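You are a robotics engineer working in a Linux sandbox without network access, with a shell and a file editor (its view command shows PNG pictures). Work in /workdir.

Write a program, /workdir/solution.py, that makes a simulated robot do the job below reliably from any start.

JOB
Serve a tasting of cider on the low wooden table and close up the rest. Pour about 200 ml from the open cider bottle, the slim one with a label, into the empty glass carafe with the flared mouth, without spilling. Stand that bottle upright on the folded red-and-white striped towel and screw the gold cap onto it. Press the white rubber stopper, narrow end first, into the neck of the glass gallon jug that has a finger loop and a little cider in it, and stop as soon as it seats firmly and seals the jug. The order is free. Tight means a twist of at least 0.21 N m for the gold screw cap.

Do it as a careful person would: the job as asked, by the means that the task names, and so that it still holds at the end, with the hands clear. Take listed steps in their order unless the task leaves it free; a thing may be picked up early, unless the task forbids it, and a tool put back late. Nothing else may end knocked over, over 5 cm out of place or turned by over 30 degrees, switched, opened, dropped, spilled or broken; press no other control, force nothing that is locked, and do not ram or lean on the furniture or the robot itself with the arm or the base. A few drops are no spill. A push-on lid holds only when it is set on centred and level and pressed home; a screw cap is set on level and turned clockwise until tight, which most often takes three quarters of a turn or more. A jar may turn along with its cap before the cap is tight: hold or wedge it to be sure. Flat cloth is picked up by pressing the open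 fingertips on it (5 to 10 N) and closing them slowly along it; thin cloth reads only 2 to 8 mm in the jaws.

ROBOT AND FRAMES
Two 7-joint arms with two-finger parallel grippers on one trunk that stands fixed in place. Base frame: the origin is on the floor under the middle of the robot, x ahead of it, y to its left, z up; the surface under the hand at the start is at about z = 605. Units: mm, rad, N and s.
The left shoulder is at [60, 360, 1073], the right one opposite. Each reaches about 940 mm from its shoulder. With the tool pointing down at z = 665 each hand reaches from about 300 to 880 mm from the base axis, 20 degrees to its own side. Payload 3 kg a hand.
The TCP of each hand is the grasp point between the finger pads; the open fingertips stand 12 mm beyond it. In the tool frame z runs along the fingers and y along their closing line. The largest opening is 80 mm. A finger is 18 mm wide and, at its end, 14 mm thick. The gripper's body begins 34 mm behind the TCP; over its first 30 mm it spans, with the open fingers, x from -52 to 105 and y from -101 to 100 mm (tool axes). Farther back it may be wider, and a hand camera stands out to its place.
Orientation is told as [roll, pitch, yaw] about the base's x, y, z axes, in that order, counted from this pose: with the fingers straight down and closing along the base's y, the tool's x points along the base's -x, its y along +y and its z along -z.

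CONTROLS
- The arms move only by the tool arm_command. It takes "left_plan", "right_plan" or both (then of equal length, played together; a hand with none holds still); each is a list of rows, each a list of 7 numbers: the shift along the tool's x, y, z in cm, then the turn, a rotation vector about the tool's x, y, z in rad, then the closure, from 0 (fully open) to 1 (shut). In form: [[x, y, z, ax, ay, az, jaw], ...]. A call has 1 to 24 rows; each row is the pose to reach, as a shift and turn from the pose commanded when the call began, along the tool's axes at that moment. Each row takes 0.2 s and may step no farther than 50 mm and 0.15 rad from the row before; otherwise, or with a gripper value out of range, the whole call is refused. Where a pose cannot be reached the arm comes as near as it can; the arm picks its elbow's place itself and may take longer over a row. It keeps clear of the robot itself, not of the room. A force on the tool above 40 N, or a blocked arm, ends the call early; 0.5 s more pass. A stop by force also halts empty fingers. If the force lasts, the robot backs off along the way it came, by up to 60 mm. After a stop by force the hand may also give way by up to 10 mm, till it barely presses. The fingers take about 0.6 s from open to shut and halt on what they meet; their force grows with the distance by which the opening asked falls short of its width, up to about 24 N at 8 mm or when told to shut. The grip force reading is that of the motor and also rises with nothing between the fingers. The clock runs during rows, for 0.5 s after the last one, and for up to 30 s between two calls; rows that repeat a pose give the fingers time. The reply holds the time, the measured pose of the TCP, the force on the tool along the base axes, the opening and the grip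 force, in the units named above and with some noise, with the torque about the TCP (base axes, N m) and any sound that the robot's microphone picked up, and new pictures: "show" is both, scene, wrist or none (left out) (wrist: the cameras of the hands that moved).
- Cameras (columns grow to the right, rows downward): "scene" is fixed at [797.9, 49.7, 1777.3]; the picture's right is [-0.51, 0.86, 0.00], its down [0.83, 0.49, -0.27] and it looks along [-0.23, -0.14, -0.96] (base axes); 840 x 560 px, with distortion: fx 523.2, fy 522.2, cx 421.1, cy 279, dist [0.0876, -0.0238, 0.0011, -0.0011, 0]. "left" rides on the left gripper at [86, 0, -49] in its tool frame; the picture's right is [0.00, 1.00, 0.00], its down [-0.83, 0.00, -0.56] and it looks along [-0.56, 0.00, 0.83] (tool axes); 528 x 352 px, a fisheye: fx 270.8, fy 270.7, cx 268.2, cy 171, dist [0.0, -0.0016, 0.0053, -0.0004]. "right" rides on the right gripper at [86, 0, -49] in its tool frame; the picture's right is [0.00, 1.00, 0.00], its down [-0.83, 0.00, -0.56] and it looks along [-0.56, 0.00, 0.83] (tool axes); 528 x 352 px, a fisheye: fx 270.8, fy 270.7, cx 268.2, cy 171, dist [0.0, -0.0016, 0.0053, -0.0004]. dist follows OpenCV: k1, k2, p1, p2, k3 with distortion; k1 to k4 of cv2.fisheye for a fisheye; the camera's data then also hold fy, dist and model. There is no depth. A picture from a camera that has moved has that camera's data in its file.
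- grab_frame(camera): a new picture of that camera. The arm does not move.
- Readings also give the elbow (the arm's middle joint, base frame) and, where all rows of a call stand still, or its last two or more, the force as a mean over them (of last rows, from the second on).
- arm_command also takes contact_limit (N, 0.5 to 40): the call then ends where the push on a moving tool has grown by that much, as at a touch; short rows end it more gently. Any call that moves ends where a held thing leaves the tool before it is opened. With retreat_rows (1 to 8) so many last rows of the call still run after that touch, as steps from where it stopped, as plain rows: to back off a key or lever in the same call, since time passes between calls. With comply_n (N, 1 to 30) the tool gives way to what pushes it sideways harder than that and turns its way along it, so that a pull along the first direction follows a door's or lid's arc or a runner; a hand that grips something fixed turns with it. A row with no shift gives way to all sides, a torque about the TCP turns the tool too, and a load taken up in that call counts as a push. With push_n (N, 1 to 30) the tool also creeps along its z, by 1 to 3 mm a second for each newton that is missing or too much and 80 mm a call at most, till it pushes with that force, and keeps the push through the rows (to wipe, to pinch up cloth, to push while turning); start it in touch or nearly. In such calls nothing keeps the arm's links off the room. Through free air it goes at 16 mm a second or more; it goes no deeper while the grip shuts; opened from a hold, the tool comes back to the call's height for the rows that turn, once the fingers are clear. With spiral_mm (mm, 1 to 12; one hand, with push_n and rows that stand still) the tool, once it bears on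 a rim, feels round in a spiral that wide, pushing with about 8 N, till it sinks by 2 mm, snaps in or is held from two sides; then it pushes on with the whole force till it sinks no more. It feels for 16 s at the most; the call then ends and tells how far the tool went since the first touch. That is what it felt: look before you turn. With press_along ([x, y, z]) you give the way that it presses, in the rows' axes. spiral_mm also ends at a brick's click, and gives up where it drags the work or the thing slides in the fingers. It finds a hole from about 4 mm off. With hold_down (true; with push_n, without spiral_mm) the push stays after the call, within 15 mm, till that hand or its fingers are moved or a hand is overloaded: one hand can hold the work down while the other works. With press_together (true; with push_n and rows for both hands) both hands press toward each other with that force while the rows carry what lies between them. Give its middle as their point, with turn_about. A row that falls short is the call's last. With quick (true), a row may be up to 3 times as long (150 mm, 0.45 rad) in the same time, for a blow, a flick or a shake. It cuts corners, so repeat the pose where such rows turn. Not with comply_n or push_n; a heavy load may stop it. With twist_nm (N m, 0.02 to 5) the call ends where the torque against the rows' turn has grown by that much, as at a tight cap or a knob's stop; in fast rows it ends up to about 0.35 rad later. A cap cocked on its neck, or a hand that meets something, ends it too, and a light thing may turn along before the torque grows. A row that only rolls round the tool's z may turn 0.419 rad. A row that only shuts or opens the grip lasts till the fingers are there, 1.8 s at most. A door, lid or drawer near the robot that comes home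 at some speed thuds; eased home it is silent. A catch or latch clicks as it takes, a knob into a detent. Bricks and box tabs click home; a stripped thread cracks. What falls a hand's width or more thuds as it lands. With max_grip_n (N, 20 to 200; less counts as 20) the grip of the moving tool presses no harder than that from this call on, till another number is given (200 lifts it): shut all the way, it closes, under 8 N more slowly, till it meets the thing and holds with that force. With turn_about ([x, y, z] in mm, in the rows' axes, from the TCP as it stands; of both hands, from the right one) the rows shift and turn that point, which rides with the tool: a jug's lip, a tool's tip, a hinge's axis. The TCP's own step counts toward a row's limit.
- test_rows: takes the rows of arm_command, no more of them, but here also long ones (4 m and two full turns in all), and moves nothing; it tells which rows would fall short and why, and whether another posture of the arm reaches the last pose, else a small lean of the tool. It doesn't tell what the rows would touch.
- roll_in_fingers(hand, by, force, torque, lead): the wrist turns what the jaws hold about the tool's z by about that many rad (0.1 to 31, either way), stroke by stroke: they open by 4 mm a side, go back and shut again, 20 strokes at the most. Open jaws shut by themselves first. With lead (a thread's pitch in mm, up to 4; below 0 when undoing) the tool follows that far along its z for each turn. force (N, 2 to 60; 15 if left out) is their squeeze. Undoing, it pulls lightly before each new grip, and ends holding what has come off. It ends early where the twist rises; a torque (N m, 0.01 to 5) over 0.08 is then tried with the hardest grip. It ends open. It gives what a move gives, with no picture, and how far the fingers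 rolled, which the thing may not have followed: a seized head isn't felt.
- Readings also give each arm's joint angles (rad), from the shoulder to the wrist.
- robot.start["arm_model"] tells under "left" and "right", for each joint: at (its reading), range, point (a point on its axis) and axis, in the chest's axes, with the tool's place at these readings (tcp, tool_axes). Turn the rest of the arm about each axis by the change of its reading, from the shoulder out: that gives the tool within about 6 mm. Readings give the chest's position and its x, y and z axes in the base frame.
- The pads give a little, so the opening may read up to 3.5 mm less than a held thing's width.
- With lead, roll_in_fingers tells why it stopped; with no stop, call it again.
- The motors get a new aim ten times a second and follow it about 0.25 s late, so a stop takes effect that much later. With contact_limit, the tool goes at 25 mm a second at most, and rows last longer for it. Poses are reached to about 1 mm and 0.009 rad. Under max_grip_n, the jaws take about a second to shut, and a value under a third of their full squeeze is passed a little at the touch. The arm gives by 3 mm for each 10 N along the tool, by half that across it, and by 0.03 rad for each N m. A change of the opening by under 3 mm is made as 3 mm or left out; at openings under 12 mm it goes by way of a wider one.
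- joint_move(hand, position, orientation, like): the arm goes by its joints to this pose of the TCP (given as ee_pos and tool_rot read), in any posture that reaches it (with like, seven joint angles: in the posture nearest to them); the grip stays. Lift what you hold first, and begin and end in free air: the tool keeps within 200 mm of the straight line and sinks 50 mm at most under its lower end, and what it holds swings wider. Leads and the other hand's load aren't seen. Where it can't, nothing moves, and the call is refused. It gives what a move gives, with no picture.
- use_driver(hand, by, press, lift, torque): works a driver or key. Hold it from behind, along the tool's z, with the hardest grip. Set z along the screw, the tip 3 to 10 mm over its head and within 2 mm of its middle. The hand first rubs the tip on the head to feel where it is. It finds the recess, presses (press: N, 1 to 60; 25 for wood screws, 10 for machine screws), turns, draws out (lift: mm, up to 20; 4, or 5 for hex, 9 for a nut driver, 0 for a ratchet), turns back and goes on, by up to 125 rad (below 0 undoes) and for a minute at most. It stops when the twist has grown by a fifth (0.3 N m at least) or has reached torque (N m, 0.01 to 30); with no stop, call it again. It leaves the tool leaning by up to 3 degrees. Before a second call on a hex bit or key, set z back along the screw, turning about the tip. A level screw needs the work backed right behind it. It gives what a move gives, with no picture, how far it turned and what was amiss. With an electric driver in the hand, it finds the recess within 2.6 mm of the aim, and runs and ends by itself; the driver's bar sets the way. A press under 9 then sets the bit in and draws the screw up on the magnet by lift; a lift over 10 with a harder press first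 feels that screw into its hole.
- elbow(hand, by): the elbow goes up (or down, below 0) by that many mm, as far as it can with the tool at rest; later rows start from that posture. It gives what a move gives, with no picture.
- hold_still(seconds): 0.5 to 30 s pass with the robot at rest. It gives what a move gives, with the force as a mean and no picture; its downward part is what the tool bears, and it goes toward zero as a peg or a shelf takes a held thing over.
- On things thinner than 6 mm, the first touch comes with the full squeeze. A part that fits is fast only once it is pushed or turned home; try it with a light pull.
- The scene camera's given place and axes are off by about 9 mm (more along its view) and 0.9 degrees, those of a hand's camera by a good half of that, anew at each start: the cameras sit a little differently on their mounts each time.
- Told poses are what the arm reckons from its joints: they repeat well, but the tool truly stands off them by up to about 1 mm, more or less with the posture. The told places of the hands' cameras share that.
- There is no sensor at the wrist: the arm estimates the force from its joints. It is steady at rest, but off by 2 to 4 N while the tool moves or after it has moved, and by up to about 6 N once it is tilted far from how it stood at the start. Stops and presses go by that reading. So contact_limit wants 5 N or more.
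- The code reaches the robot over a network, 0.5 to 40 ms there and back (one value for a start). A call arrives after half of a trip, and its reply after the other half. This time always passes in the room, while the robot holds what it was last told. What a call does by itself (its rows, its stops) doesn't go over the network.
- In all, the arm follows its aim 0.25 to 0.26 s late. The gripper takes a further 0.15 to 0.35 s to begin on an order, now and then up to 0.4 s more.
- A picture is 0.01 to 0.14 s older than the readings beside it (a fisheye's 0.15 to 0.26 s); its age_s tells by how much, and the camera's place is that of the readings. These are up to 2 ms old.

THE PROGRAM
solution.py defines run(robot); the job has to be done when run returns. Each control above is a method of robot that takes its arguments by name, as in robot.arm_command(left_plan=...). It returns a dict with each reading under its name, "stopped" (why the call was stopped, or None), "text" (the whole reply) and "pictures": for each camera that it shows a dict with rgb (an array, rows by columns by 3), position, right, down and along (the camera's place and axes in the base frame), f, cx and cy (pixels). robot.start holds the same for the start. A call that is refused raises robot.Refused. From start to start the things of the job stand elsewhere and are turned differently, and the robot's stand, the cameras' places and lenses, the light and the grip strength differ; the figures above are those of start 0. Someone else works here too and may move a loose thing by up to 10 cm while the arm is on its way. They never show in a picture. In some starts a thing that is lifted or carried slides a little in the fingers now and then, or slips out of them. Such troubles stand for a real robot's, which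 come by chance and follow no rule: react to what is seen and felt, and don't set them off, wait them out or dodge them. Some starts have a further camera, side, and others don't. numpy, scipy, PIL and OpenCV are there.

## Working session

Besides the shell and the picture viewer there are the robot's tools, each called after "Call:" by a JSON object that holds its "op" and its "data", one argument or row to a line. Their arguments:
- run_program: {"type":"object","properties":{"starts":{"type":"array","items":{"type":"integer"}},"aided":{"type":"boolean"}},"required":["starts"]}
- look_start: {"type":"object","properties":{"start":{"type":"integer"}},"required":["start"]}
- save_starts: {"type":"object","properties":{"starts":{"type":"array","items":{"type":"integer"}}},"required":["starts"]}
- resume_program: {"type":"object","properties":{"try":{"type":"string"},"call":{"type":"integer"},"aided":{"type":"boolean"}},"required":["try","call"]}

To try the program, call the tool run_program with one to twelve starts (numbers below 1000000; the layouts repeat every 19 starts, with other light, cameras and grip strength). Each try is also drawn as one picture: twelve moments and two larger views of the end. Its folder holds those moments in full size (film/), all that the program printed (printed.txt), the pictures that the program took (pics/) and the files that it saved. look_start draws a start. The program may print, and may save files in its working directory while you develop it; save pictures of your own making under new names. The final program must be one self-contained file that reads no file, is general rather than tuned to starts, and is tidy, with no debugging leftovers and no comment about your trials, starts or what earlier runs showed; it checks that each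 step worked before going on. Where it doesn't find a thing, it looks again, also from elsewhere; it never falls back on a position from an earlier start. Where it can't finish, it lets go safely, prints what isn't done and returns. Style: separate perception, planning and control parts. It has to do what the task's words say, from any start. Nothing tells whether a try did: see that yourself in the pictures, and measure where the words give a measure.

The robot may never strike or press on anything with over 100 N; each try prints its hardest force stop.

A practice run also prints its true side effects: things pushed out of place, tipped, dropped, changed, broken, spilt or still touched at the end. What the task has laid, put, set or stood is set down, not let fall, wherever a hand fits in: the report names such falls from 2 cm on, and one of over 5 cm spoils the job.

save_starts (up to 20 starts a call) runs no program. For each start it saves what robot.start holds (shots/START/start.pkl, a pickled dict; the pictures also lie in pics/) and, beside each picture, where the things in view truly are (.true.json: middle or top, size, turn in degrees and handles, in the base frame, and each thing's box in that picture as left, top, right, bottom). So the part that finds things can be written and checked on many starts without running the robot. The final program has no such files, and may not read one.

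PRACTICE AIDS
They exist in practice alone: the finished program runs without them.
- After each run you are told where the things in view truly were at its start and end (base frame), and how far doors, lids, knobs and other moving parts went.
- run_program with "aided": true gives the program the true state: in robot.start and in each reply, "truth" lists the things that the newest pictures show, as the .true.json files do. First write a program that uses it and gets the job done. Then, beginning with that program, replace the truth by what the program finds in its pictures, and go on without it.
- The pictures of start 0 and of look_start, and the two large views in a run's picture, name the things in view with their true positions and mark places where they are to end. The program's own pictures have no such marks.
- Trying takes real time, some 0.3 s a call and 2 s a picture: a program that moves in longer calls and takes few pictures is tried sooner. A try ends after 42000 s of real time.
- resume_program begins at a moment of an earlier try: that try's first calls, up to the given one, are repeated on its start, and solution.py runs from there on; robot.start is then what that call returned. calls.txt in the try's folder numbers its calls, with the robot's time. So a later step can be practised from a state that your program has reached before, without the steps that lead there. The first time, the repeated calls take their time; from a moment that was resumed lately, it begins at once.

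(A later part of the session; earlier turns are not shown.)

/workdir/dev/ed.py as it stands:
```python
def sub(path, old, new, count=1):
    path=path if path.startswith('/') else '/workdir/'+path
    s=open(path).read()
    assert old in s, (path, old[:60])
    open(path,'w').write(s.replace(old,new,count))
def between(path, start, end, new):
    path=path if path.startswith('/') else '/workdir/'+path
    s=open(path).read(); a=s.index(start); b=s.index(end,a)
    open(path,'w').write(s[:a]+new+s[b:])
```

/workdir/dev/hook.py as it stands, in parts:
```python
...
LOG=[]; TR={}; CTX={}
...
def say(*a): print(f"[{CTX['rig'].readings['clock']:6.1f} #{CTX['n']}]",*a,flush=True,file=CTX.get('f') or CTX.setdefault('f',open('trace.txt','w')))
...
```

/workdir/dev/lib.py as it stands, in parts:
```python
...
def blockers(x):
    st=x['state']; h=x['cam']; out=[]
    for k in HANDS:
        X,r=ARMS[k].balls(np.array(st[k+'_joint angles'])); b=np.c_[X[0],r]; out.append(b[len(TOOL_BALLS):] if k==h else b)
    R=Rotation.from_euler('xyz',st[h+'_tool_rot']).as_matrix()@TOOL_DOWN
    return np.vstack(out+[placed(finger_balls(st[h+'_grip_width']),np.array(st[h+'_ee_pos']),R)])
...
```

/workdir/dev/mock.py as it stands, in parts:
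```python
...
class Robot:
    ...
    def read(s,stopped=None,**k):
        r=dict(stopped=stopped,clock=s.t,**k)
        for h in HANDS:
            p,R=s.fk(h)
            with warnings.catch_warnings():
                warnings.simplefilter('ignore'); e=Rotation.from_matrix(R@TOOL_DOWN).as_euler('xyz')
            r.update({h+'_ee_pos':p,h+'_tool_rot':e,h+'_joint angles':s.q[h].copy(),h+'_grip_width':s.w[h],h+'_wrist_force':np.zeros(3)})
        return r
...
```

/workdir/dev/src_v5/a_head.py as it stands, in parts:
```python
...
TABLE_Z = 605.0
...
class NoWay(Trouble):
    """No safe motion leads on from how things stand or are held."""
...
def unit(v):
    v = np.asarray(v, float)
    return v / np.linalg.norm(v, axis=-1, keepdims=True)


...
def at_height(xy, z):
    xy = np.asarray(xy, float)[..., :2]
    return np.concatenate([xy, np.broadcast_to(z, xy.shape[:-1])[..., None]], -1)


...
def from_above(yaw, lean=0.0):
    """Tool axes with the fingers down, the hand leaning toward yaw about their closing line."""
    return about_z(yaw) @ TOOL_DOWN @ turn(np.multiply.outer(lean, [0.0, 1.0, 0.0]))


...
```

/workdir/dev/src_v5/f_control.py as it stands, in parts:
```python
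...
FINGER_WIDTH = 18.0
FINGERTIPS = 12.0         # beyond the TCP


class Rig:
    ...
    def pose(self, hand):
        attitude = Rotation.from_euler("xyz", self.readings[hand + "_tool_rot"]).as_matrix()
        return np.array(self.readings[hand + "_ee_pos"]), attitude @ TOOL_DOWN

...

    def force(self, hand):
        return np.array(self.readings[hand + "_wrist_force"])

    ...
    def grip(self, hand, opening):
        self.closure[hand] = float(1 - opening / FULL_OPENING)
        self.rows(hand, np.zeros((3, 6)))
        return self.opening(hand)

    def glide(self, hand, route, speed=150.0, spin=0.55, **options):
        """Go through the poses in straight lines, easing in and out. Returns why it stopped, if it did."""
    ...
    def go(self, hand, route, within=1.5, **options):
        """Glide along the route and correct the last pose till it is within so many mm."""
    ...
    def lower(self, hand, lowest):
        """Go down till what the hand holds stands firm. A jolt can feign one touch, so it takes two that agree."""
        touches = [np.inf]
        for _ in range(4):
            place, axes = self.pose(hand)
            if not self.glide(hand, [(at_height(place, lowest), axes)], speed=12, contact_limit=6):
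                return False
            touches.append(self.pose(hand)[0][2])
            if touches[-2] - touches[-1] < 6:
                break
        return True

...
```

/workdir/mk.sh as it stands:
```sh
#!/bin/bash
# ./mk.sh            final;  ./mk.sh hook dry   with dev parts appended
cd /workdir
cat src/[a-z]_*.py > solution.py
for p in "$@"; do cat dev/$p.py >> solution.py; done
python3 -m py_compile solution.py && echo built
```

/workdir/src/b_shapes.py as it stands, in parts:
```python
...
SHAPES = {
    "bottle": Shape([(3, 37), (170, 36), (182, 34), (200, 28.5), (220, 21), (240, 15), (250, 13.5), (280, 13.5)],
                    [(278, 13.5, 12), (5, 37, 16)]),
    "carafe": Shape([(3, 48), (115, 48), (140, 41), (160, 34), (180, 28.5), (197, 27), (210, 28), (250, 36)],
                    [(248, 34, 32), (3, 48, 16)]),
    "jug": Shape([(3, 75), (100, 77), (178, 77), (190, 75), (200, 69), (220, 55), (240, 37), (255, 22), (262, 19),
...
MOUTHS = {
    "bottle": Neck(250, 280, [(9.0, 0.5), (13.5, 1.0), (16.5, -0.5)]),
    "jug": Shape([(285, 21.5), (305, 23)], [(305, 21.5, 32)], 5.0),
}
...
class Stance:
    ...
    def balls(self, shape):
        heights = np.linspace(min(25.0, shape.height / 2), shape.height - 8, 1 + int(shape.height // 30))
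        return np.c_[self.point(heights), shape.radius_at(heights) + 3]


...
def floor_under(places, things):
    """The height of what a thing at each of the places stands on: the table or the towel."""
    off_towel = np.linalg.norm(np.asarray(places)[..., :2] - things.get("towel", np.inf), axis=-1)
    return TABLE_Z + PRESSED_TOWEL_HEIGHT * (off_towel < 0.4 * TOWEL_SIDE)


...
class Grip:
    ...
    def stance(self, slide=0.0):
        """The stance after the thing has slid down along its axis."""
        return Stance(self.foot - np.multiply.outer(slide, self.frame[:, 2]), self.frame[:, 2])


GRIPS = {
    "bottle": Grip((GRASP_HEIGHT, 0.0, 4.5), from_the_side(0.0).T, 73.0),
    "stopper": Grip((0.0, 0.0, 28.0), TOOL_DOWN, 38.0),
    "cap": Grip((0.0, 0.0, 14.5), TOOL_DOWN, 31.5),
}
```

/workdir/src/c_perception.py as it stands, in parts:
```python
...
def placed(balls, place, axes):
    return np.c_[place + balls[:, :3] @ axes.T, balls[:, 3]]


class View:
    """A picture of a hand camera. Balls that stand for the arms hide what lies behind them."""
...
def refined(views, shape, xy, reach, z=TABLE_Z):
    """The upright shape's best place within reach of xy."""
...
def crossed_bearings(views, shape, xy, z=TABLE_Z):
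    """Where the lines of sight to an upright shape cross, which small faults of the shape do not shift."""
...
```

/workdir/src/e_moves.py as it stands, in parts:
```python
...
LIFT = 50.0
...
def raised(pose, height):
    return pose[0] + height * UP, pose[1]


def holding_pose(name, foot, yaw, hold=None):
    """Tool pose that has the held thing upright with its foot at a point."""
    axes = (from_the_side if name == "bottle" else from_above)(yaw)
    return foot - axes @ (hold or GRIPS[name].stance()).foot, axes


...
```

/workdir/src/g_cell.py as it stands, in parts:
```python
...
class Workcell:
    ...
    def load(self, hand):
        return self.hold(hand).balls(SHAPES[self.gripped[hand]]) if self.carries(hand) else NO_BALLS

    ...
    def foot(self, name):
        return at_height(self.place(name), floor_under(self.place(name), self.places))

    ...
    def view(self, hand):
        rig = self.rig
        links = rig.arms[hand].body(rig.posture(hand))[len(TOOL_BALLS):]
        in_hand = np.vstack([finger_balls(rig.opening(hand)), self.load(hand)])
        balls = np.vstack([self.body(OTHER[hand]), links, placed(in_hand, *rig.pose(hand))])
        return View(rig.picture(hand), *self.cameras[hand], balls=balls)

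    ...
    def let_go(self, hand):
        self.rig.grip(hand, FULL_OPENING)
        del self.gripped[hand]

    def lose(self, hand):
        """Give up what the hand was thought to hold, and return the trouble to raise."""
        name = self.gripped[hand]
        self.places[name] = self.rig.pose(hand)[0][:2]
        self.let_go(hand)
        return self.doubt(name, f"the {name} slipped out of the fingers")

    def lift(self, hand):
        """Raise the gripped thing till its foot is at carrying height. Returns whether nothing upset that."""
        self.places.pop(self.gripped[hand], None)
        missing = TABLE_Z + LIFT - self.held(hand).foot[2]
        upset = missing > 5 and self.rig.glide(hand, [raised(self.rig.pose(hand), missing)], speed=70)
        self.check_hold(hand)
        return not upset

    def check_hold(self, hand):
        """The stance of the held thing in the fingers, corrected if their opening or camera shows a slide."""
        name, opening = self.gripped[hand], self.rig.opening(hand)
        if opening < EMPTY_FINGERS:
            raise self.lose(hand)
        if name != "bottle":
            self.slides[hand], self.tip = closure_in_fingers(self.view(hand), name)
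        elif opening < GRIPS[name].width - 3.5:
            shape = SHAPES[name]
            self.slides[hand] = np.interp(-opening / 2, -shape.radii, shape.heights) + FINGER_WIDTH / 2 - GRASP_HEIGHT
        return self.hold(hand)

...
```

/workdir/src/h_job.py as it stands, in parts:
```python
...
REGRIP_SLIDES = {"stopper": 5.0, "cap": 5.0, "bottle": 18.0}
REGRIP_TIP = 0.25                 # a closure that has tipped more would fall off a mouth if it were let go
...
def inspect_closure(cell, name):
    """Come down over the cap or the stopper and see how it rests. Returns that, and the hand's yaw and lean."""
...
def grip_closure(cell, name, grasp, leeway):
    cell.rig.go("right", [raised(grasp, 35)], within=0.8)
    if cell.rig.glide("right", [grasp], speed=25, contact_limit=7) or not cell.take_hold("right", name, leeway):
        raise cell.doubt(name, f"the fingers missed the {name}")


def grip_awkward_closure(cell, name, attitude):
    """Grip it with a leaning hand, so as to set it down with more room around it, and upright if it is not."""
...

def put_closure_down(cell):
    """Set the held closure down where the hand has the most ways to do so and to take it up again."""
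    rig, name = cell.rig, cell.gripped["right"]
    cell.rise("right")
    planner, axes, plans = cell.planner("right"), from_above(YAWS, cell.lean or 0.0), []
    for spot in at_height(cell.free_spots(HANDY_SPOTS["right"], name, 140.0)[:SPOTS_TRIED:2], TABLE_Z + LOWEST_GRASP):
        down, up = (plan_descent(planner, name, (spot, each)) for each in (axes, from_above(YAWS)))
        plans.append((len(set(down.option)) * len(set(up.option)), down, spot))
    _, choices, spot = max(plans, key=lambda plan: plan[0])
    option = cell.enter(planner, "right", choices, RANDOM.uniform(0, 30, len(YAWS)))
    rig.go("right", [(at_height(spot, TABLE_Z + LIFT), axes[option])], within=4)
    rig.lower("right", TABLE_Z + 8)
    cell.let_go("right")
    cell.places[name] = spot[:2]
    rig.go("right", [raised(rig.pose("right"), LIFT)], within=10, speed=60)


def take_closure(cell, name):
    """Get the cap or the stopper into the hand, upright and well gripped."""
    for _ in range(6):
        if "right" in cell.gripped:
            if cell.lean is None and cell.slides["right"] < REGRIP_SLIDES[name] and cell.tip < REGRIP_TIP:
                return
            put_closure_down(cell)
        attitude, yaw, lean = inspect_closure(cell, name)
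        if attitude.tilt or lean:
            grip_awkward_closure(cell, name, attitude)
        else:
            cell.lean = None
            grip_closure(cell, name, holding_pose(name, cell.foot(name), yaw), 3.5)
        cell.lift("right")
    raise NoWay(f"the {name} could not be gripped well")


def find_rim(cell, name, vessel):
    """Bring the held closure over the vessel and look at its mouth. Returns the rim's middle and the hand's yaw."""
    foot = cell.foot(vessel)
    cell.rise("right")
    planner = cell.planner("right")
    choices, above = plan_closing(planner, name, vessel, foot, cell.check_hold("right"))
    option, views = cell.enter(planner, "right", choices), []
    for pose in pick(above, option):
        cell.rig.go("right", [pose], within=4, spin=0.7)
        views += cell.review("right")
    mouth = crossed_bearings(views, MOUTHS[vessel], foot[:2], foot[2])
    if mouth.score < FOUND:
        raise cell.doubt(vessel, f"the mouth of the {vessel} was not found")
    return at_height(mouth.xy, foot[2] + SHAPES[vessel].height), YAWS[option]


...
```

```bash
cd /workdir; cat > dev/mouths2.py <<'EOF'
exec(open('/workdir/dev/aim.py').read().split("if __name__")[0])
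D=[]
for f in sorted(glob.glob('runs/03[6-9]_*/log.pkl')):
    run=f.split('/')[1]; L=load(run); cur=[]
    if run[-3:] in('231','232','211'):
        for x in L:
            if 49<x['n']<56 or (run[-3:]=='211' and 134<x['n']<140): print(run,x['n'],x['tag'][:40],x['state']['right_grip_width'],x['state']['right_grip_force'],x['state']['stopped'])
    for x in L+[dict(tag='',cam='')]:
        if 'review<find_rim' in x['tag']: cur.append(x); continue
        if len(cur)>=4:
            name=cur[0]['gripped']['right']; ves='jug' if name=='stopper' else 'bottle'; T=tr(cur[-1]).get(ves)
            looks=[]
            for c in cur:
                P,A=pose(c,'right'); looks.append((c['pic'],c['cal'],np.vstack([blockers(c),placed(GRIPS[name].stance(c['slides']['right']).balls(SHAPES[name]),P,A)])))
            xy=cur[0]['places'][ves]
            D.append(dict(run=run,ves=ves,looks=looks,xy=xy,z=float(floor_under(xy,cur[0]['places'])),true=np.array(T['centre']),tilt=T['tilt'],A=A,P=P,held=np.array(tr(cur[-1])[name]['centre'])))
        cur=[]
pickle.dump(D,open('dev/mouths2.pkl','wb'))
for d in D:
    vs=[View(p,*c,b) for p,c,b in d['looks']]; s=crossed_bearings(vs,MOUTHS[d['ves']],d['xy'],d['z'])
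    S=[refined([v],MOUTHS[d['ves']],d['xy'],9.,d['z']) for v in vs]
    lat=[np.cross(np.r_[unit(x.xy-v.eye[:2]),0],np.r_[x.xy-s.xy,0])[2] for x,v in zip(S,vs)]
    lon=[unit(x.xy-v.eye[:2])@(x.xy-s.xy) for x,v in zip(S,vs)]
    print(d['run'],d['ves'],d['z'],d['tilt'],(d['A'].T@np.r_[s.xy-d['true'][:2],0])[:2],'held',(d['A'].T@(d['held']-d['P']))[:2],'lat',np.array(lat),'lon',np.array(lon),np.array([x.score for x in S]))
EOF
python3 dev/mouths2.py
```

```text
036_start211 53 view<check_hold<check_hold<lift<take_clo 37.7 20.2 None
036_start211 137 view<check_hold<check_hold<lift<take_clo 27.9 0.1 stopped in row 5 (right hand): the held thing left the tool; the commanded pose is now the measured one
036_start231 51 view<check_hold<check_hold<lift<take_clo 37.4 40.0 None
036_start231 53 view<check_hold<check_hold<regroup 13.4 0.0 stopped in row 7 (right hand): the held thing left the tool; the commanded pose is now the measured one
036_start232 51 view<check_hold<check_hold<lift<take_clo 38.6 40.8 None
036_start232 53 view<check_hold<check_hold<regroup 28.5 0.1 stopped in row 13 (right hand): the held thing left the tool; the commanded pose is now the measured one
036_start203 jug 605.0 0 [1.21 0.91] held [-0.72 -0.39] lat [-0.25 -0.02 -0.04  0.11 -0.34] lon [-0.29 -0.59  0.5   0.26 -0.23] [0.38 0.39 0.34 0.2  0.35]
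036_start203 bottle 605.0 0 [0.9  1.11] held [-1.65 -0.35] lat [-0.65 -0.35  0.53 -0.73] lon [ 1.77 -0.81  2.18 -0.12] [0.48 0.45 0.65 0.57]
036_start211 jug 605.0 0 [-0.32  1.01] held [ 0.11 -1.54] lat [ 0.37 -0.22 -0.19  0.2   0.25] lon [-0.62  4.56  5.03  0.95  1.03] [0.26 0.22 0.26 0.36 0.34]
036_start211 bottle 605.0 0 [1.22 0.78] held [-2.75 -0.59] lat [-0.07  0.46 -0.42  0.49] lon [ 3.23  1.61 -2.3   0.31] [0.53 0.61 0.59 0.5 ]
036_start215 jug 605.0 0 [0.8  0.73] held [-1.54 -0.57] lat [ 0.    0.01 -0.08  0.11  0.08] lon [-1.26  0.33  0.48  0.59  0.15] [0.36 0.46 0.42 0.25 0.26]
036_start215 bottle 618.0 2 [0.89 5.06] held [ 0.1  -0.79] lat [-0.26  0.21 -0.16 -0.22] lon [ 0.14 -0.75 -2.22  3.46] [0.66 0.54 0.51 0.61]
036_start230 jug 605.0 0 [0.55 0.49] held [-1.13 -0.42] lat [-0.28 -0.19 -0.14  0.2  -0.59] lon [-0.73 -0.06  0.07  0.02 -0.25] [0.42 0.42 0.31 0.45 0.42]
036_start230 bottle 605.0 0 [ 1.04 -1.15] held [-1.84  0.26] lat [-0.2   0.05  0.23 -0.29] lon [-1.75  1.53 -0.72 -1.87] [0.63 0.77 0.53 0.56]
036_start231 jug 605.0 0 [0.44 0.31] held [-0.86  0.08] lat [-0.59 -0.02  0.11 -0.14 -0.35] lon [ 4.68 -0.43 -0.49 -0.07 -0.54] [0.24 0.35 0.44 0.23 0.33]
036_start231 bottle 605.0 1 [0.95 1.05] held [0.81 0.  ] lat [-0.38  0.3  -0.32 -0.07] lon [-0.38 -0.77 -0.52  3.28] [0.57 0.72 0.68 0.52]
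036_start232 bottle 605.0 0 [-0.2  -0.22] held [1.19 0.22] lat [-0.51  0.52 -0.5  -0.13] lon [ 0.01 -2.52  0.17  3.15] [0.6  0.65 0.62 0.59]
036_start233 jug 605.0 0 [0.5  0.25] held [0.09 0.4 ] lat [-0.26 -0.26  0.22 -0.01 -1.06] lon [ 0.08 -0.08  0.41 -0.45  2.98] [0.49 0.42 0.33 0.43 0.3 ]
036_start233 bottle 605.0 0 [ 0.17 -0.46] held [-0.41  0.69] lat [-0.06  0.02 -0.13  0.01] lon [-0.18 -1.09 -0.19  3.22] [0.69 0.61 0.72 0.59]
036_start235 jug 605.0 0 [0.62 0.17] held [-0.02 -0.22] lat [-0.33 -0.23 -0.08  0.22 -1.  ] lon [-0.01 -0.23 -0.09  0.33  0.62] [0.51 0.44 0.39 0.49 0.39]
036_start235 bottle 605.0 0 [ 0.23 -0.3 ] held [-0.6 -0.4] lat [-0.12  0.04 -0.11 -0.03] lon [-2.01  0.24  1.48 -0.24] [0.64 0.67 0.61 0.56]
036_start236 jug 605.0 0 [ 0.12 -0.1 ] held [-0.88 -0.36] lat [-0.36  0.18 -0.13 -0.19 -0.14] lon [-0.11 -0.69 -0.1   0.01  0.37] [0.43 0.4  0.29 0.38 0.45]
036_start236 bottle 605.0 0 [ 0.54 -0.72] held [0.46 0.03] lat [-0.23 -0.17  0.34 -0.44] lon [-1.71 -0.85  0.66  0.59] [0.7  0.66 0.66 0.71]
036_start237 jug 605.0 0 [ 0.68 -0.21] held [-1.47  0.15] lat [-0.38 -0.52  0.42 -0.18 -0.68] lon [ 0.06 -0.99 -0.11  0.07  1.44] [0.45 0.32 0.3  0.33 0.39]
036_start237 bottle 605.0 0 [ 0.16 -0.4 ] held [-1.88  0.46] lat [-0.13 -0.08 -0.07  0.06] lon [-0.7  -1.74  2.91  1.15] [0.48 0.5  0.63 0.47]
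036_start253 jug 605.0 0 [0.52 0.23] held [-0.87  0.49] lat [-0.2  -0.07 -0.04  0.2  -0.26] lon [0.18 1.   0.34 1.03 1.26] [0.32 0.41 0.38 0.28 0.33]
036_start253 bottle 618.0 0 [0.08 1.02] held [-0.41 -0.57] lat [-0.5   0.41 -0.36 -0.02] lon [-0.1  -0.76 -0.28  2.04] [0.52 0.66 0.67 0.66]
036_start310 jug 605.0 0 [-0.6   0.69] held [-0.69 -0.01] lat [-0.12 -0.19  0.14  0.07 -0.26] lon [-0.74  0.64  0.4   0.66 -0.94] [0.32 0.38 0.37 0.22 0.32]
036_start310 bottle 618.0 1 [-0.04  0.88] held [ 0.25 -0.12] lat [-0.89  0.46 -0.46 -0.24] lon [-0.34 -0.86  0.36  3.57] [0.52 0.66 0.56 0.6 ]
```

```bash
cd /workdir; sed -n '/#129/,/#175/p' runs/036_start211/trace.txt | cut -c1-250; grep -l "left the tool" runs/0*/printed.txt runs/0*/trace.txt; ls -d runs/0{19,26,30,31,36}_* | wc -l
```

```text
[ 229.2 #129] confirm ('stopper', array([ 474.5, -133. ]), np.float32(0.99)) cpu 0.0
[ 229.2 #129] closure_attitude ('stopper', array([ 472.  , -138.5 ,  621.25]), array([ 0., 11.]), 0.75) cpu 0.3
[ 232.6 #132] confirm ('stopper', array([ 476.5, -131.5]), np.float32(1.01)) cpu 0.0
[ 232.6 #132] closure_attitude ('stopper', array([ 472.  , -140.5 ,  621.25]), array([  0., -11.]), 0.7) cpu 0.2
[ 238.0 #135] take_hold ('stopper', True, 38.1, 20.5, array([ 471.6, -140. ,  632.9])) cpu 0.0
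[ 239.2 #136] arm_command glide<lift<take_closure<stopper_jug STOP stopped in row 5 (right hand): the held thing left the tool; the commanded pose is now the HEARD None [ 556.8  345.3 1123.5] [ 471.4 -140.7  674.9] {}
[ 239.2 #137] TRUE hold stopper [ 0.5  0.4 52.9] tilt 0 z [605.0, 638.0]
[ 239.2 #137] closure_in_fingers ('stopper', np.float64(-5.8), 28) cpu 0.3
[ 253.8 #141] arm_command glide<lower<put_closure_down<take_closure<stopper_jug STOP stopped in row 19 (right hand): the force on the tool passed its limit at 40 N (the readin HEARD None [ 556.9  345.3 1123.4] [513.9 -95.  616. ] {}
[ 255.0 #142] arm_command glide<lower<put_closure_down<take_closure<stopper_jug STOP stopped in row 2 (right hand): the force on the tool changed by as much as was asked; the  HEARD None [ 556.9  345.3 1123.5] [513.8 -95.  616.1] {}
[ 255.0 #142] lower (True, array([513.8, -95. , 616.1])) cpu 0.0
[ 258.8 #144] put_closure_down  cpu 2.3
[ 264.6 #149] seems_moved stopper cpu 0.0
[ 264.6 #149] !! take_closure the stopper did not stay in place
[ 264.6 #149] !! stopper_jug the stopper did not stay in place
[ 264.6 #149] plan_lookout (505, np.float64(0.0)) cpu 0.2
[ 267.8 #152] locate ('stopper', array([ 467.5, -132.5])) cpu 0.3
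[ 275.0 #160] confirm ('stopper', array([ 469.5, -133. ]), np.float32(0.86)) cpu 0.0
[ 275.0 #160] closure_attitude ('stopper', array([ 470.5 , -139.  ,  621.25]), array([0., 8.]), 0.77) cpu 0.3
[ 278.4 #163] confirm ('stopper', array([ 470., -132.]), np.float32(0.99)) cpu 0.0
[ 278.4 #163] closure_attitude ('stopper', array([ 472.  , -142.  ,  621.25]), array([0., 0.]), 0.72) cpu 0.3
[ 285.7 #168] take_hold ('stopper', True, 37.7, 20.9, array([ 472.2, -142.2,  632.6])) cpu 0.0
[ 287.4 #170] TRUE hold stopper [-1.5  0.7 10.8] tilt 0 z [655.0, 688.0]
[ 287.4 #170] closure_in_fingers ('stopper', np.float64(2.2), 0) cpu 0.3
[ 287.4 #170] take_closure  cpu 2.3
[ 290.9 #172] closure_in_fingers ('stopper', np.float64(2.2), 0) cpu 0.3
[ 296.7 #177] TRUE carboy None -> [967. -69. 819.] tilt 0 [605.0, 1033.0] tcp [ 557.  345. 1124.] [ 682. -246.  986.] view<review<find_rim<find_rim<set_on_mouth
[ 306.8 #186] TRUE hold stopper [-1.2 -1.3 12.2] tilt 1 z [956.0, 990.0]
[ 310.1 #189] crossed_bearings (array([ 683.22, -248.04]), np.float64(1.16)) cpu 0.0
[ 318.4 #193] arm_command glide<set_on_mouth<stopper_jug STOP stopped in row 9 (right hand): the force on the tool changed by as much as was asked; the  HEARD None [ 556.9  345.3 1123.5] [ 684.2 -248.   927.6] {}
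[ 318.4 #194] set_on_mouth  cpu 2.4
[ 327.1 #199] arm_command glide<press_stopper<stopper_jug STOP stopped in row 14 (right hand): the force on the tool changed by as much as was asked; the HEARD None [ 556.9  345.3 1123.4] [ 683.8 -248.4  944.4] {}
[ 335.8 #211] arm_command press_stopper<stopper_jug STOP  HEARD snap [ 556.1  345.4 1123.9] [ 684.  -248.2  943.5] {}
[ 339.0 #214] stopper_jug  cpu 4.7
[ 344.3 #218] plan_pour (32, array([12.65]), array([0.49])) cpu 1.0
[ 350.5 #224] confirm ('bottle', array([481.75, 149.75]), np.float64(0.81)) cpu 0.0
[ 354.4 #228] confirm ('bottle', array([479.75, 155.75]), np.float64(1.01)) cpu 0.0
[ 357.6 #232] confirm ('bottle', array([479.5 , 154.75]), np.float64(0.95)) cpu 0.0
[ 363.8 #235] take_hold ('bottle', True, 73.4, 21.4, array([482.4, 159.2, 735.2])) cpu 0.0
[ 363.8 #236] TRUE hold bottle [-10.8   0.4   3.4] tilt 1 z [605.0, 886.0]
[ 363.8 #236] take_bottle  cpu 2.7
[ 365.6 #238] TRUE hold bottle [-7.3  0.2  3.3] tilt 1 z [651.0, 933.0]
[ 365.6 #239] bottle_slide 5.0 cpu 0.0
[ 366.7 #241] plan_pour (4, array([12.65]), array([0.48])) cpu 0.2
[ 366.7 #241] plan_lookout (0, None) cpu 1.2
[ 366.7 #241] plan_lookout (9, np.float64(49.16880561111056)) cpu 1.2
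[ 366.7 #241] plan_lookout (20, np.float64(-3.3333333333333335)) cpu 1.0
[ 366.7 #241] plan_lookout (10, np.float64(10.749718971189811)) cpu 1.1
[ 378.4 #246] confirm ('carafe', array([717.5,  39. ]), np.float64(0.76)) cpu 0.0
[ 382.2 #251] confirm ('carafe', array([717.5,  39. ]), np.float64(0.64)) cpu 0.0
[ 387.9 #255] confirm ('carafe', array([715.25,  36.5 ]), np.float64(0.7)) cpu 0.0
[ 387.9 #256] bottle_slide -4.5 cpu 0.0
[ 390.7 #259] confirm ('carafe', array([712.  ,  33.25]), np.float64(0.71)) cpu 0.0
[ 390.7 #260] bottle_slide -0.5 cpu 0.0
[ 390.7 #260] cider_in_carafe (0.0, np.float64(64.2)) cpu 0.0
[ 408.2 #269] cider_in_carafe (0.0, np.float64(63.9)) cpu 0.0
[ 412.1 #271] serve  cpu 9.3
[ 412.1 #272] take_bottle  cpu 0.0
[ 423.8 #278] plan_standing (69, array([15.84]), array([0.5])) cpu 0.6
[ 434.4 #282] arm_command glide<lower<lower_bottle<stand_bottle<stand_for_capping STOP stopped in row 5 (left hand): the force on the tool changed by as much as was asked; the c HEARD None [561.  134.9 739.5] [ 557.8 -345.1 1123.6] {}
[ 435.6 #283] arm_command glide<lower<lower_bottle<stand_bottle<stand_for_capping STOP stopped in row 4 (left hand): the force on the tool changed by as much as was asked; the c HEARD None [561.2 135.1 739.5] [ 557.9 -345.1 1123.6] {}
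[ 435.6 #283] lower (True, array([561.2, 135.1, 739.5])) cpu 0.0
[ 435.6 #284] lower_bottle  cpu 0.0
[ 439.4 #287] take_hold ('bottle', True, 72.4, 20.9, array([561.8, 136. , 735.7])) cpu 0.0
[ 439.4 #288] stand_for_capping  cpu 8.6
[ 450.0 #296] confirm ('cap', array([452. ,  79.5]), np.float32(0.98)) cpu 0.0
[ 450.0 #296] closure_attitude ('cap', array([452.  ,  78.5 , 612.75]), array([ 0., -8.]), 0.74) cpu 0.2
[ 453.3 #299] confirm ('cap', array([451.5,  80.5]), np.float32(0.99)) cpu 0.0
[ 453.3 #299] closure_attitude ('cap', array([450.  ,  78.5 , 612.75]), array([ 0., -8.]), 0.72) cpu 0.2
[ 458.9 #302] take_hold ('cap', True, 31.6, 21.3, array([450.4,  78.5, 619.6])) cpu 0.0
[ 460.6 #304] TRUE hold cap [-0.4  1.1  7.4] tilt 0 z [654.0, 671.0]
[ 460.6 #304] take_closure  cpu 1.8
[ 474.9 #316] TRUE hold cap [-2.5  0.4  7.6] tilt 0 z [929.0, 945.0]
[ 478.2 #319] crossed_bearings (array([561.88, 131.85]), np.float64(2.22)) cpu 0.1
[ 478.2 #319] DEV aim off cap 1
[ 486.2 #324] arm_command glide<set_on_mouth<cap_bottle STOP stopped in row 4 (right hand): the force on the tool changed by as much as was asked; the  HEARD None [561.7 135.9 735.6] [564.2 130.7 891.1] {}
[ 486.2 #325] set_on_mouth  cpu 2.1
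[ 486.2 #325] square_cap  cpu 0.0
[ 486.2 #326] SQUARED [([561.0, 133.0, 745.0], 0), ([561.0, 133.0, 883.0], 0)]
[ 511.9 #327] roll_in_fingers screw_tight<cap_bottle STOP the twist at the wrist rose to the torque asked for HEARD None [561.7 136.  735.6] [561.4 131.1 887.2] {'fingers rolled': 4.276, 'strokes': 4}
[ 513.4 #328] regrip_cap 31.6 cpu 0.0
[ 515.0 #329] screw_tight  cpu 0.1
[ 515.0 #329] cap_bottle  cpu 12.7
[ 515.0 #330] TRUE cap [561. 133. 883.] -> [561. 133. 880.] tilt 0 [872.0, 888.0] tcp [562. 136. 736.] [561. 131. 887.] view<check_hold<regroup
[ 515.0 #330] take_bottle  cpu 0.0
[ 521.9 #335] TRUE cap [561. 133. 880.] -> [560. 133. 930.] tilt 0 [921.0, 938.0] tcp [562. 136. 785.] [ 557. -344. 1124.] view<check_hold<lift<lift_off<ready_to_carry
[ 521.9 #336] bottle_slide 5.0 cpu 0.0
[ 523.0 #338] plan_standing (6, array([24.62]), array([0.51])) cpu 0.1
[ 526.6 #340] TRUE cap [560. 133. 930.] -> [797. 233. 942.] tilt 0 [934.0, 950.0] tcp [795. 236. 797.] [ 557. -344. 1124.] view<check_hold<carry_bottle<stand_bottle<stand_on_towel
[ 527.7 #342] TRUE hold bottle [-9.3 -0.8  3.3] tilt 0 z [667.0, 947.0]
[ 527.7 #342] confirm ('towel', array([794., 224.]), np.float32(0.21)) cpu 0.1
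[ 533.6 #344] arm_command glide<lower<lower_bottle<stand_bottle<stand_on_towel STOP stopped in row 6 (left hand): the force on the tool changed by as much as was asked; the c HEARD None [796.1 236.4 752.3] [ 557.3 -344.  1123.5] {}
[ 534.9 #345] arm_command glide<lower<lower_bottle<stand_bottle<stand_on_towel STOP stopped in row 4 (left hand): the force on the tool changed by as much as was asked; the c HEARD None [796.  236.4 752.3] [ 557.3 -344.  1123.5] {}
[ 534.9 #345] lower (True, array([796. , 236.4, 752.3])) cpu 0.0
[ 534.9 #346] TRUE cap [797. 233. 942.] -> [798. 234. 897.] tilt 0 [889.0, 905.0] tcp [796. 236. 752.] [ 557. -344. 1124.] view<check_hold<lower_bottle<stand_bottle<stand_on_towel
[ 534.9 #346] lower_bottle  cpu 0.0
[ 536.2 #347] leave [796.  236.5 752.5] [-2.6  3.1 -1. ] 79.9
[ 538.5 #348] leave [788.  249.8 743.5] [-2.8  3.1 -0.6] 79.9
[ 540.1 #349] leave [788.  250.4 762.1] [-2.5  3.3 -0.9] 79.9
[ 541.8 #350] leave [766.  288.4 771.7] [-2.7  3.3 -1.8] 79.9
[ 544.3 #351] leave [ 765.4  287.4 1000.5] [-2.7  2.5 -1.5] 79.9
[ 544.3 #351] leave_bottle  cpu 0.0
[ 549.8 #356] TRUE bottle [797. 233. 762.] -> [797. 233. 758.] tilt 0 [618.0, 898.0] tcp [ 557.  345. 1124.] [ 557. -344. 1124.] view<review<stand_on_towel
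[ 549.8 #356] TRUE cap [798. 234. 897.] -> [797. 233. 893.] tilt 0 [885.0, 901.0] tcp [ 557.  345. 1124.] [ 557. -344. 1124.] view<review<stand_on_towel
[ 549.8 #357] confirm ('bottle', array([797.31, 230.89]), np.float64(0.98)) cpu 0.0
[ 549.8 #357] confirm ('towel', array([798., 236.]), np.float32(0.71)) cpu 0.1
[ 549.8 #357] stand_on_towel  cpu 1.2
[ 549.8 #357] empty_hands  cpu 0.0
[ 549.8 #357] END peak MB 377
runs/019_start115/printed.txt
runs/026_start208/printed.txt
runs/026_start209/printed.txt
runs/036_start211/trace.txt
runs/036_start231/trace.txt
runs/036_start232/trace.txt
60
```

```bash
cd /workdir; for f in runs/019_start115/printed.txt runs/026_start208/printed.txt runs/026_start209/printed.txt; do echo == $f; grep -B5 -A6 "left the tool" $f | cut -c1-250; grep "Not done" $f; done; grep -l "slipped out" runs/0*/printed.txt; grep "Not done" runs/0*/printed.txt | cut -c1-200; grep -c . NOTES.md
```

```text
== runs/019_start115/printed.txt
[  76.1 #38] TRUE stopper None -> [ 430. -130.  622.] tilt 0 [605.0, 638.0] tcp [ 557.  345. 1124.] [ 430. -133. 1000.] view<review<take_closure<stopper_jug
[  76.1 #38] TRUE cap None -> [450.  30. 613.] tilt 0 [605.0, 621.0] tcp [ 557.  345. 1124.] [ 430. -133. 1000.] view<review<take_closure<stopper_jug
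[  79.5 #42] confirm ('stopper', array([ 432. , -125.5]), np.float32(1.02)) cpu 0.0
[  82.6 #45] confirm ('stopper', array([ 437.  , -123.39]), np.float32(1.02)) cpu 0.0
[  89.3 #50] take_hold ('stopper', True, 39.6, 33.9, array([ 430. , -131.3,  632.6])) cpu 0.0
[  91.3 #51] arm_command glide<go<lift<take_closure<stopper_jug STOP stopped in row 6 (right hand): the held thing left the tool; the commanded pose is now the HEARD None [ 557.   345.2 1123.9] [ 430.2 -131.1  682.8] {}
[  91.3 #51] !! take_closure the right hand met something on its way
[  91.3 #51] !! stopper_jug the right hand met something on its way
Starting afresh: the right hand met something on its way.
Starting afresh: the stopper slipped out of the fingers.
[  96.3 #53] plan_lookout (459, np.float64(0.0)) cpu 0.2
[ 102.4 #58] TRUE stopper [ 430. -130.  622.] -> [ 409. -108.  624.] tilt 86 [595.0, 652.0] tcp [ 557.  345. 1124.] [ 581. -258.  946.] view<settled_view<locate<regroup
--
[ 280.5 #182] !! empty_hands the right hand met something on its way
Starting afresh: the right hand met something on its way.
[ 280.5 #183] TRUE jug [ 441. -335.  757.] -> [ 247. -347.  721.] tilt 29 [539.0, 904.0] tcp [ 557.  346. 1122.] [ 570. -285.  724.] view<check_hold<check_hold<regroup
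[ 280.5 #183] TRUE hold stopper [-17.4  -1.7  10.8] tilt 28 z [695.0, 748.0]
[ 280.5 #183] closure_slide ('stopper', array([-17.25,  -5.75,  26.07])) cpu 0.1
[ 289.3 #187] joint_move swing<enter<put_closure_down<empty_hands STOP stopped (right hand): the held thing left the tool; the commanded pose is now the measured HEARD thud [ 556.   344.7 1124.3] [ 659.9 -211.5 1019.5] {}
[ 289.3 #187] !! empty_hands the right arm met something on its way
Starting afresh: the right arm met something on its way.
[ 291.0 #188] arm_command grip<let_go<check_hold<check_hold<regroup STOP  HEARD thud [ 556.   344.7 1124.3] [ 659.9 -211.7 1019.5] {}
Starting afresh: the stopper slipped out of the fingers.
[ 291.0 #188] plan_lookout (517, np.float64(0.0)) cpu 0.2
[ 296.2 #193] plan_lookout (525, np.float64(13.577332361326139)) cpu 0.2
Not done: sealing the jug, as the stopper did not find the mouth of the jug.
== runs/026_start208/printed.txt
[  84.5 #42] confirm ('stopper', array([ 384.5, -125.5]), np.float32(1.02)) cpu 0.0
[  84.5 #42] closure_attitude ('stopper', array([ 381.  , -130.  ,  621.25]), array([ 0., -8.]), 0.78) cpu 0.2
[  87.8 #45] confirm ('stopper', array([ 385.5, -123. ]), np.float32(1.02)) cpu 0.0
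[  87.8 #45] closure_attitude ('stopper', array([ 380.  , -130.5 ,  621.25]), array([0., 0.]), 0.76) cpu 0.2
[  93.4 #48] take_hold ('stopper', True, 38.1, 28.9, array([ 380.5, -130.9,  633.2])) cpu 0.0
[  94.9 #49] arm_command glide<lift<take_closure<stopper_jug STOP stopped in row 6 (right hand): the held thing left the tool; the commanded pose is now the HEARD None [ 557.   345.2 1123.6] [ 380.4 -130.1  682.1] {}
[  96.6 #50] !! take_closure the stopper slipped out of the fingers
[  96.6 #50] !! stopper_jug the stopper slipped out of the fingers
Starting afresh: the stopper slipped out of the fingers.
[  99.7 #51] plan_lookout (403, np.float64(0.0)) cpu 0.2
[ 105.6 #56] TRUE stopper [ 380. -130.  622.] -> [ 349. -143.  624.] tilt 86 [597.0, 651.0] tcp [ 557.  345. 1124.] [ 479. -301.  946.] view<settled_view<locate<regroup
[ 105.6 #56] locate ('stopper', array([ 350.4, -137.6])) cpu 0.3
--
[ 390.5 #260] confirm ('cap', array([402.5,  32. ]), np.float32(1.01)) cpu 0.0
[ 390.5 #260] closure_attitude ('cap', array([401.  ,  30.  , 612.75]), array([ 0., -4.]), 0.67) cpu 0.2
[ 396.0 #263] take_hold ('cap', True, 31.8, 28.7, array([401.2,  29.6, 619.1])) cpu 0.0
[ 397.8 #265] TRUE hold cap [0.6 0.4 6.3] tilt 0 z [655.0, 671.0]
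[ 397.8 #265] take_closure  cpu 1.3
[ 400.7 #266] arm_command glide<go<rise<find_rim<set_on_mouth STOP stopped in row 13 (right hand): the held thing left the tool; the commanded pose is now th HEARD thud [557.7 134.6 735.4] [402.3  29.4 979.6] {}
[ 400.7 #266] !! set_on_mouth the right hand met something on its way
[ 400.7 #266] !! cap_bottle the right hand met something on its way
Starting afresh: the right hand met something on its way.
[ 400.7 #267] TRUE hold cap [-137.6   36.9  333.1] tilt 138 z [626.0, 668.0]
Starting afresh: the cap slipped out of the fingers.
[ 402.4 #269] TRUE cap [505. 130. 647.] -> [501. 176. 613.] tilt 0 [605.0, 621.0] tcp [558. 135. 735.] [402.  29. 980.] view<check_hold<regroup
Not done: capping the bottle, as the right arm has no free way to its work.
== runs/026_start209/printed.txt
[  87.9 #45] confirm ('stopper', array([ 437., -123.]), np.float32(1.02)) cpu 0.0
[  87.9 #45] closure_attitude ('stopper', array([ 429.5 , -130.5 ,  621.25]), array([0., 8.]), 0.75) cpu 0.2
[  95.6 #51] take_hold ('stopper', True, 39.5, 27.2, array([ 429.8, -130.7,  632.3])) cpu 0.0
[  97.3 #53] TRUE hold stopper [-0.7  0.3 10.3] tilt 0 z [656.0, 690.0]
[  97.3 #53] take_closure  cpu 1.6
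[ 100.4 #54] arm_command glide<go<rise<find_rim<set_on_mouth STOP stopped in row 13 (right hand): the held thing left the tool; the commanded pose is now th HEARD thud [ 557.3  345.1 1123.8] [ 428.2 -130.6  995.4] {}
[ 100.4 #54] !! set_on_mouth the right hand met something on its way
[ 100.4 #54] !! stopper_jug the right hand met something on its way
Starting afresh: the right hand met something on its way.
[ 102.1 #55] arm_command grip<let_go<check_hold<check_hold<regroup STOP  HEARD thud, thud [ 557.2  345.1 1123.8] [ 427.9 -130.5  995.7] {}
Starting afresh: the stopper slipped out of the fingers.
[ 102.1 #55] plan_lookout (445, np.float64(0.0)) cpu 0.2
Not done: sealing the jug, as the stopper did not stay in place.
runs/019_start115/printed.txt
runs/026_start208/printed.txt
runs/026_start209/printed.txt
runs/036_start211/printed.txt
runs/019_start106/printed.txt:Not done: standing the bottle on the towel, as the bottle was not found.
runs/019_start115/printed.txt:Not done: sealing the jug, as the stopper did not find the mouth of the jug.
runs/026_start208/printed.txt:Not done: capping the bottle, as the right arm has no free way to its work.
runs/026_start209/printed.txt:Not done: sealing the jug, as the stopper did not stay in place.
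runs/036_start232/printed.txt:Not done: sealing the jug, as the stopper is nowhere to be seen on the table.
32
```

```bash
cd /workdir; cat > /tmp/v6b.py <<'EOF'
exec(open('/workdir/dev/ed.py').read())
sub('src/f_control.py','''    def force(self, hand):''','''    def squeezes(self, hand):
        return self.readings[hand + "_grip_force"] > SLACK_GRIP

    def force(self, hand):''')
sub('src/f_control.py','''beyond the TCP
''','''beyond the TCP
SLACK_GRIP = 3.0          # N; the fingers halt and go slack when a thing leaves them
''')
sub('src/f_control.py','''touches[-1] < 6:''','''touches[-1] < 6 or not self.squeezes(hand):''')
sub('src/g_cell.py','''        name, opening = self.gripped[hand], self.rig.opening(hand)
''','''        name = self.gripped[hand]
        opening = self.rig.opening(hand) if self.rig.squeezes(hand) else self.rig.grip(hand, 0.0)
''')
sub('src/h_job.py','''def put_closure_down(cell):''','''def lower_closure(cell):
    """Lower the held closure onto the table under it, and let go of it."""
    rig = cell.rig
    rig.lower("right", TABLE_Z + 8)
    cell.places[cell.gripped["right"]] = rig.pose("right")[0][:2]
    cell.let_go("right")
    rig.go("right", [raised(rig.pose("right"), LIFT)], within=10, speed=60)


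def put_closure_down(cell):''')
sub('src/h_job.py','''    rig.lower("right", TABLE_Z + 8)
    cell.let_go("right")
    cell.places[name] = spot[:2]
    rig.go("right", [raised(rig.pose("right"), LIFT)], within=10, speed=60)
''','''    lower_closure(cell)
''')
between('src/h_job.py','def take_closure','def find_rim','''def take_closure(cell, name):
    """Get the cap or the stopper into the hand, upright and well gripped."""

    def slid():
        return cell.slides["right"] > REGRIP_SLIDES[name] or cell.tip > REGRIP_TIP

    for _ in range(6):
        if "right" in cell.gripped:
            if cell.lean is None and not slid():
                return
            put_closure_down(cell)
        attitude, yaw, lean = inspect_closure(cell, name)
        if attitude.tilt or lean:
            grip_awkward_closure(cell, name, attitude)
        else:
            cell.lean = None
            grip_closure(cell, name, holding_pose(name, cell.foot(name), yaw), 3.5)
        cell.lift("right")
        if cell.lean is None and slid():
            lower_closure(cell)
    raise NoWay(f"the {name} could not be gripped well")


''')
EOF
python3 /tmp/v6b.py; sed -n '/^def lower_closure/,/^def take_closure/p' src/h_job.py; cat src/i_pour.py; cat > /tmp/g.py <<'EOF'
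exec(open('/workdir/dev/aim.py').read().split("if __name__")[0])
for f in sorted(glob.glob('runs/03[016]_*/log.pkl')):
    run=f.split('/')[1]
    for x in load(run):
        for h,n in x['gripped'].items():
            if x['state'][h+'_grip_force']<12: print(run,x['n'],h,n,x['state'][h+'_grip_force'],x['state'][h+'_grip_width'],x['tag'][:60])
EOF
python3 /tmp/g.py
```

```text
def lower_closure(cell):
    """Lower the held closure onto the table under it, and let go of it."""
    rig = cell.rig
    rig.lower("right", TABLE_Z + 8)
    cell.places[cell.gripped["right"]] = rig.pose("right")[0][:2]
    cell.let_go("right")
    rig.go("right", [raised(rig.pose("right"), LIFT)], within=10, speed=60)


def put_closure_down(cell):
    """Set the held closure down where the hand has the most ways to do so and to take it up again."""
    rig, name = cell.rig, cell.gripped["right"]
    cell.rise("right")
    planner, axes, plans = cell.planner("right"), from_above(YAWS, cell.lean or 0.0), []
    for spot in at_height(cell.free_spots(HANDY_SPOTS["right"], name, 140.0)[:SPOTS_TRIED:2], TABLE_Z + LOWEST_GRASP):
        down, up = (plan_descent(planner, name, (spot, each)) for each in (axes, from_above(YAWS)))
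        plans.append((len(set(down.option)) * len(set(up.option)), down, spot))
    _, choices, spot = max(plans, key=lambda plan: plan[0])
    option = cell.enter(planner, "right", choices, RANDOM.uniform(0, 30, len(YAWS)))
    rig.go("right", [(at_height(spot, TABLE_Z + LIFT), axes[option])], within=4)
    lower_closure(cell)


def take_closure(cell, name):
# ----------------------------------------------------------------------------------------------
# Pouring
# ----------------------------------------------------------------------------------------------

SERVING, LEAST_SERVING, MOST_SERVING = 200.0, 184.0, 230.0
DRY_TILT = np.radians(68)         # nothing flows up to here
FIRST_TILT = np.radians(73)
AFTERFLOW = 7.0                   # ml that come on top of the measurement that ends the pour
LOOK_INTERVAL = 0.8               # s from one measurement to the next
FARTHEST_SLIDE = 35.0             # of the bottle in the fingers, for pouring


def trend(times, volumes):
    """The present volume and flow, from the last few noisy measurements."""
    if len(times) < 3:
        return np.mean(volumes), 0.0
    flow, volume = np.polyfit(np.subtract(times, times[-1]), volumes, 1)
    return volume, max(flow, 0.0)


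def next_tilt_step(volume, flow):
    """Tilt briskly till cider shows, then make up for what flows out and ease off toward the end."""
    if volume < 12:
        return np.radians(0.9)
    wanted = np.clip((SERVING - volume) / 4.5, 7.0, 16.0)
    return np.radians(np.clip(flow / 56 + 0.02 * (wanted - flow), -0.5, 0.6))


class Pour:
    """The left hand tilts the bottle while the right camera watches the carafe fill."""

    def __init__(self, cell):
        self.cell, self.rig = cell, cell.rig
        self.volume, self.empty_walls = 0.0, None
        self.tilt, self.flowing_tilt = 0.0, FIRST_TILT
        self.carafe = self.yaw = self.way = None

    def plan(self, planner, choices, hold):
        return plan_pour(planner, choices, self.carafe, hold)

    def tilt_to(self, tilt, spin=0.3):
        route = tilting_route(self.carafe, self.yaw, self.way, self.tilt, tilt, self.cell.hold("left"))
        stopped = self.rig.glide("left", route, speed=90, spin=spin)
        self.tilt = np.arccos(np.clip(-self.rig.pose("left")[1][2, 0], -1, 1)) if stopped else tilt
        if stopped:
            raise Trouble("the tilting bottle met something")

    def take_up_positions(self):
        """Choose how to tilt, post the right camera beside the carafe and return the bottle's route to it."""
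        cell = self.cell
        planner, hold = ready_to_carry(cell), cell.hold("left")
        choices, route, yaws, ways = self.plan(planner, planner.staying(), hold)
        plans = []
        for rank, option in enumerate(choices.option[:4]):
            tilting = tilting_route(self.carafe, yaws[option], ways[option], 0.0, LAST_TILT, hold)
            postures = planner.trace(pick(route, option) + tilting)
            watcher = cell.planner("right", other_balls=planner.arm.body(postures, planner.load))
            lookouts, cost, poses = plan_watch(watcher, self.carafe, yaws[option], planner.arm.body(postures[-3:]))
            if len(lookouts):
                price = cost[lookouts.option].min() - choices.merit()[rank]
                plans.append((price, option, watcher, lookouts, cost, poses))
        if not plans:
            raise NoWay("there is no way to tilt the bottle over the carafe and watch it")
        _, option, watcher, lookouts, cost, poses = min(plans, key=lambda plan: plan[0])
        self.yaw, self.way = yaws[option], ways[option]
        self.rig.go("right", pick([poses], cell.enter(watcher, "right", lookouts, cost)), within=10)
        return pick(route, option)

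    def check_aim(self):
        """Check that the carafe is in place and how the bottle sits in the fingers. Returns the view."""
        cell = self.cell
        view, = cell.review("right")
        cell.confirm([view], "carafe")
        cell.check_hold("left")
        slide = cell.bottle_slide(view) if self.tilt else 0.0
        if abs(slide) > LEAST_SLIDE:
            cell.slides["left"] += slide
        if cell.slides["left"] > FARTHEST_SLIDE:
            raise NoWay("the bottle has slid far in the fingers")
        return view

    def measure(self):
        view = self.cell.view("right")
        if "carafe" not in self.cell.steady and seems_moved([view], "carafe", self.cell.places):
            raise self.cell.doubt("carafe", "the carafe did not stay in place")
        return cider_in_carafe(carafe_walls(view, self.carafe), self.empty_walls)

    def fill(self):
        """Tilt on in small steps, holding the flow gentle, and tilt back just in time."""
        times, volumes, tilt = [], [], self.flowing_tilt
        while tilt < LAST_TILT:
            self.tilt_to(tilt)
            times.append(self.rig.readings["clock"])
            volumes.append(self.measure())
            self.volume, flow = trend(times[-7:], volumes[-7:])
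            self.flowing_tilt = max(FIRST_TILT, tilt - np.radians(1.5))
            if self.volume + flow * LOOK_INTERVAL / 2 + AFTERFLOW >= SERVING:
                break
            tilt += next_tilt_step(self.volume, flow)
        self.tilt_to(DRY_TILT, spin=0.4)
        self.rig.rest()
        self.volume = self.measure()
        if tilt >= LAST_TILT and self.volume < LEAST_SERVING:
            raise Hopeless(f"the bottle gave only about {self.volume:.0f} ml")

    def serve(self, cell):
        self.carafe = cell.place("carafe")
        take_bottle(cell, self.plan)
        route = self.take_up_positions()
        self.check_aim()
        carry_bottle(cell, route)
        try:
            for tilt in (TILT_OVER_MOUTH, DRY_TILT):
                self.check_aim()
                self.tilt_to(tilt)
            walls = carafe_walls(self.check_aim(), self.carafe)
            if self.empty_walls is None:
                self.empty_walls = walls
            self.volume = cider_in_carafe(walls, self.empty_walls)
            for _ in range(3):
                if self.volume < LEAST_SERVING:
                    self.fill()
        finally:
            if self.tilt and "left" in cell.gripped:
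                self.tilt_to(0.0, spin=0.4)
        if not LEAST_SERVING <= self.volume <= MOST_SERVING:
            raise Hopeless(f"the carafe holds about {self.volume:.0f} ml")
        print(f"The carafe holds about {self.volume:.0f} ml.")


036_start211 137 right stopper 0.1 27.9 view<check_hold<check_hold<lift<take_closure
036_start231 53 right stopper 0.0 13.4 view<check_hold<check_hold<regroup
036_start232 53 right stopper 0.1 28.5 view<check_hold<check_hold<regroup
036_start236 198 right cap 0.0 32.3 view<check_hold<check_hold<lift<take_closure
```

```bash
cd /workdir; python3 - <<'EOF'
exec(open('/workdir/dev/ed.py').read())
sub('src/f_control.py','''            if not self.glide(hand, [(at_height(place, lowest), axes)], speed=12, contact_limit=6):
                return False''','''            stopped = self.glide(hand, [(at_height(place, lowest), axes)], speed=12, contact_limit=6)
            if not stopped:
                return False''')
sub('src/f_control.py','or not self.squeezes(hand):','or "left the tool" in stopped:')
EOF
sed -n '/#19[4-9]/p' runs/036_start236/trace.txt | cut -c1-200
cat > dev/offaim.py <<'EOF'


_fr=find_rim
def find_rim(cell,name,vessel):
    rim,yaw=_fr(cell,name,vessel)
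    h=int(cell.rig.robot.start['pictures']['scene']['position'][0]*10)
    k=(1 if h%2 else -1)*(name=='cap')
    if k and not CTX.get('off'+name):
        CTX['off'+name]=1; d=k*(3.5,5,7)[h//2%3]; say('DEV aim off',name,d); rim=rim+d*from_above(yaw)[:,0]
    return rim,yaw
_sq=square_cap
def square_cap(cell,rim):
    _sq(cell,rim); cell.view('right')
    say('SQUARED',[(t['centre'],t['tilt']) for t in LOG[-1][1]['truth'] if 'cap' in t['name'] or 'cider' in t['name']])
EOF
./mk.sh hook dry offaim
```

```text
[ 276.7 #196] take_hold ('cap', True, 31.4, 33.7, array([500.3,  30.1, 620.4])) cpu 0.0
[ 278.4 #198] TRUE hold cap [0.8 0.  6.8] tilt 0 z [654.0, 670.0]
[ 278.4 #198] take_closure  cpu 2.0
built
```

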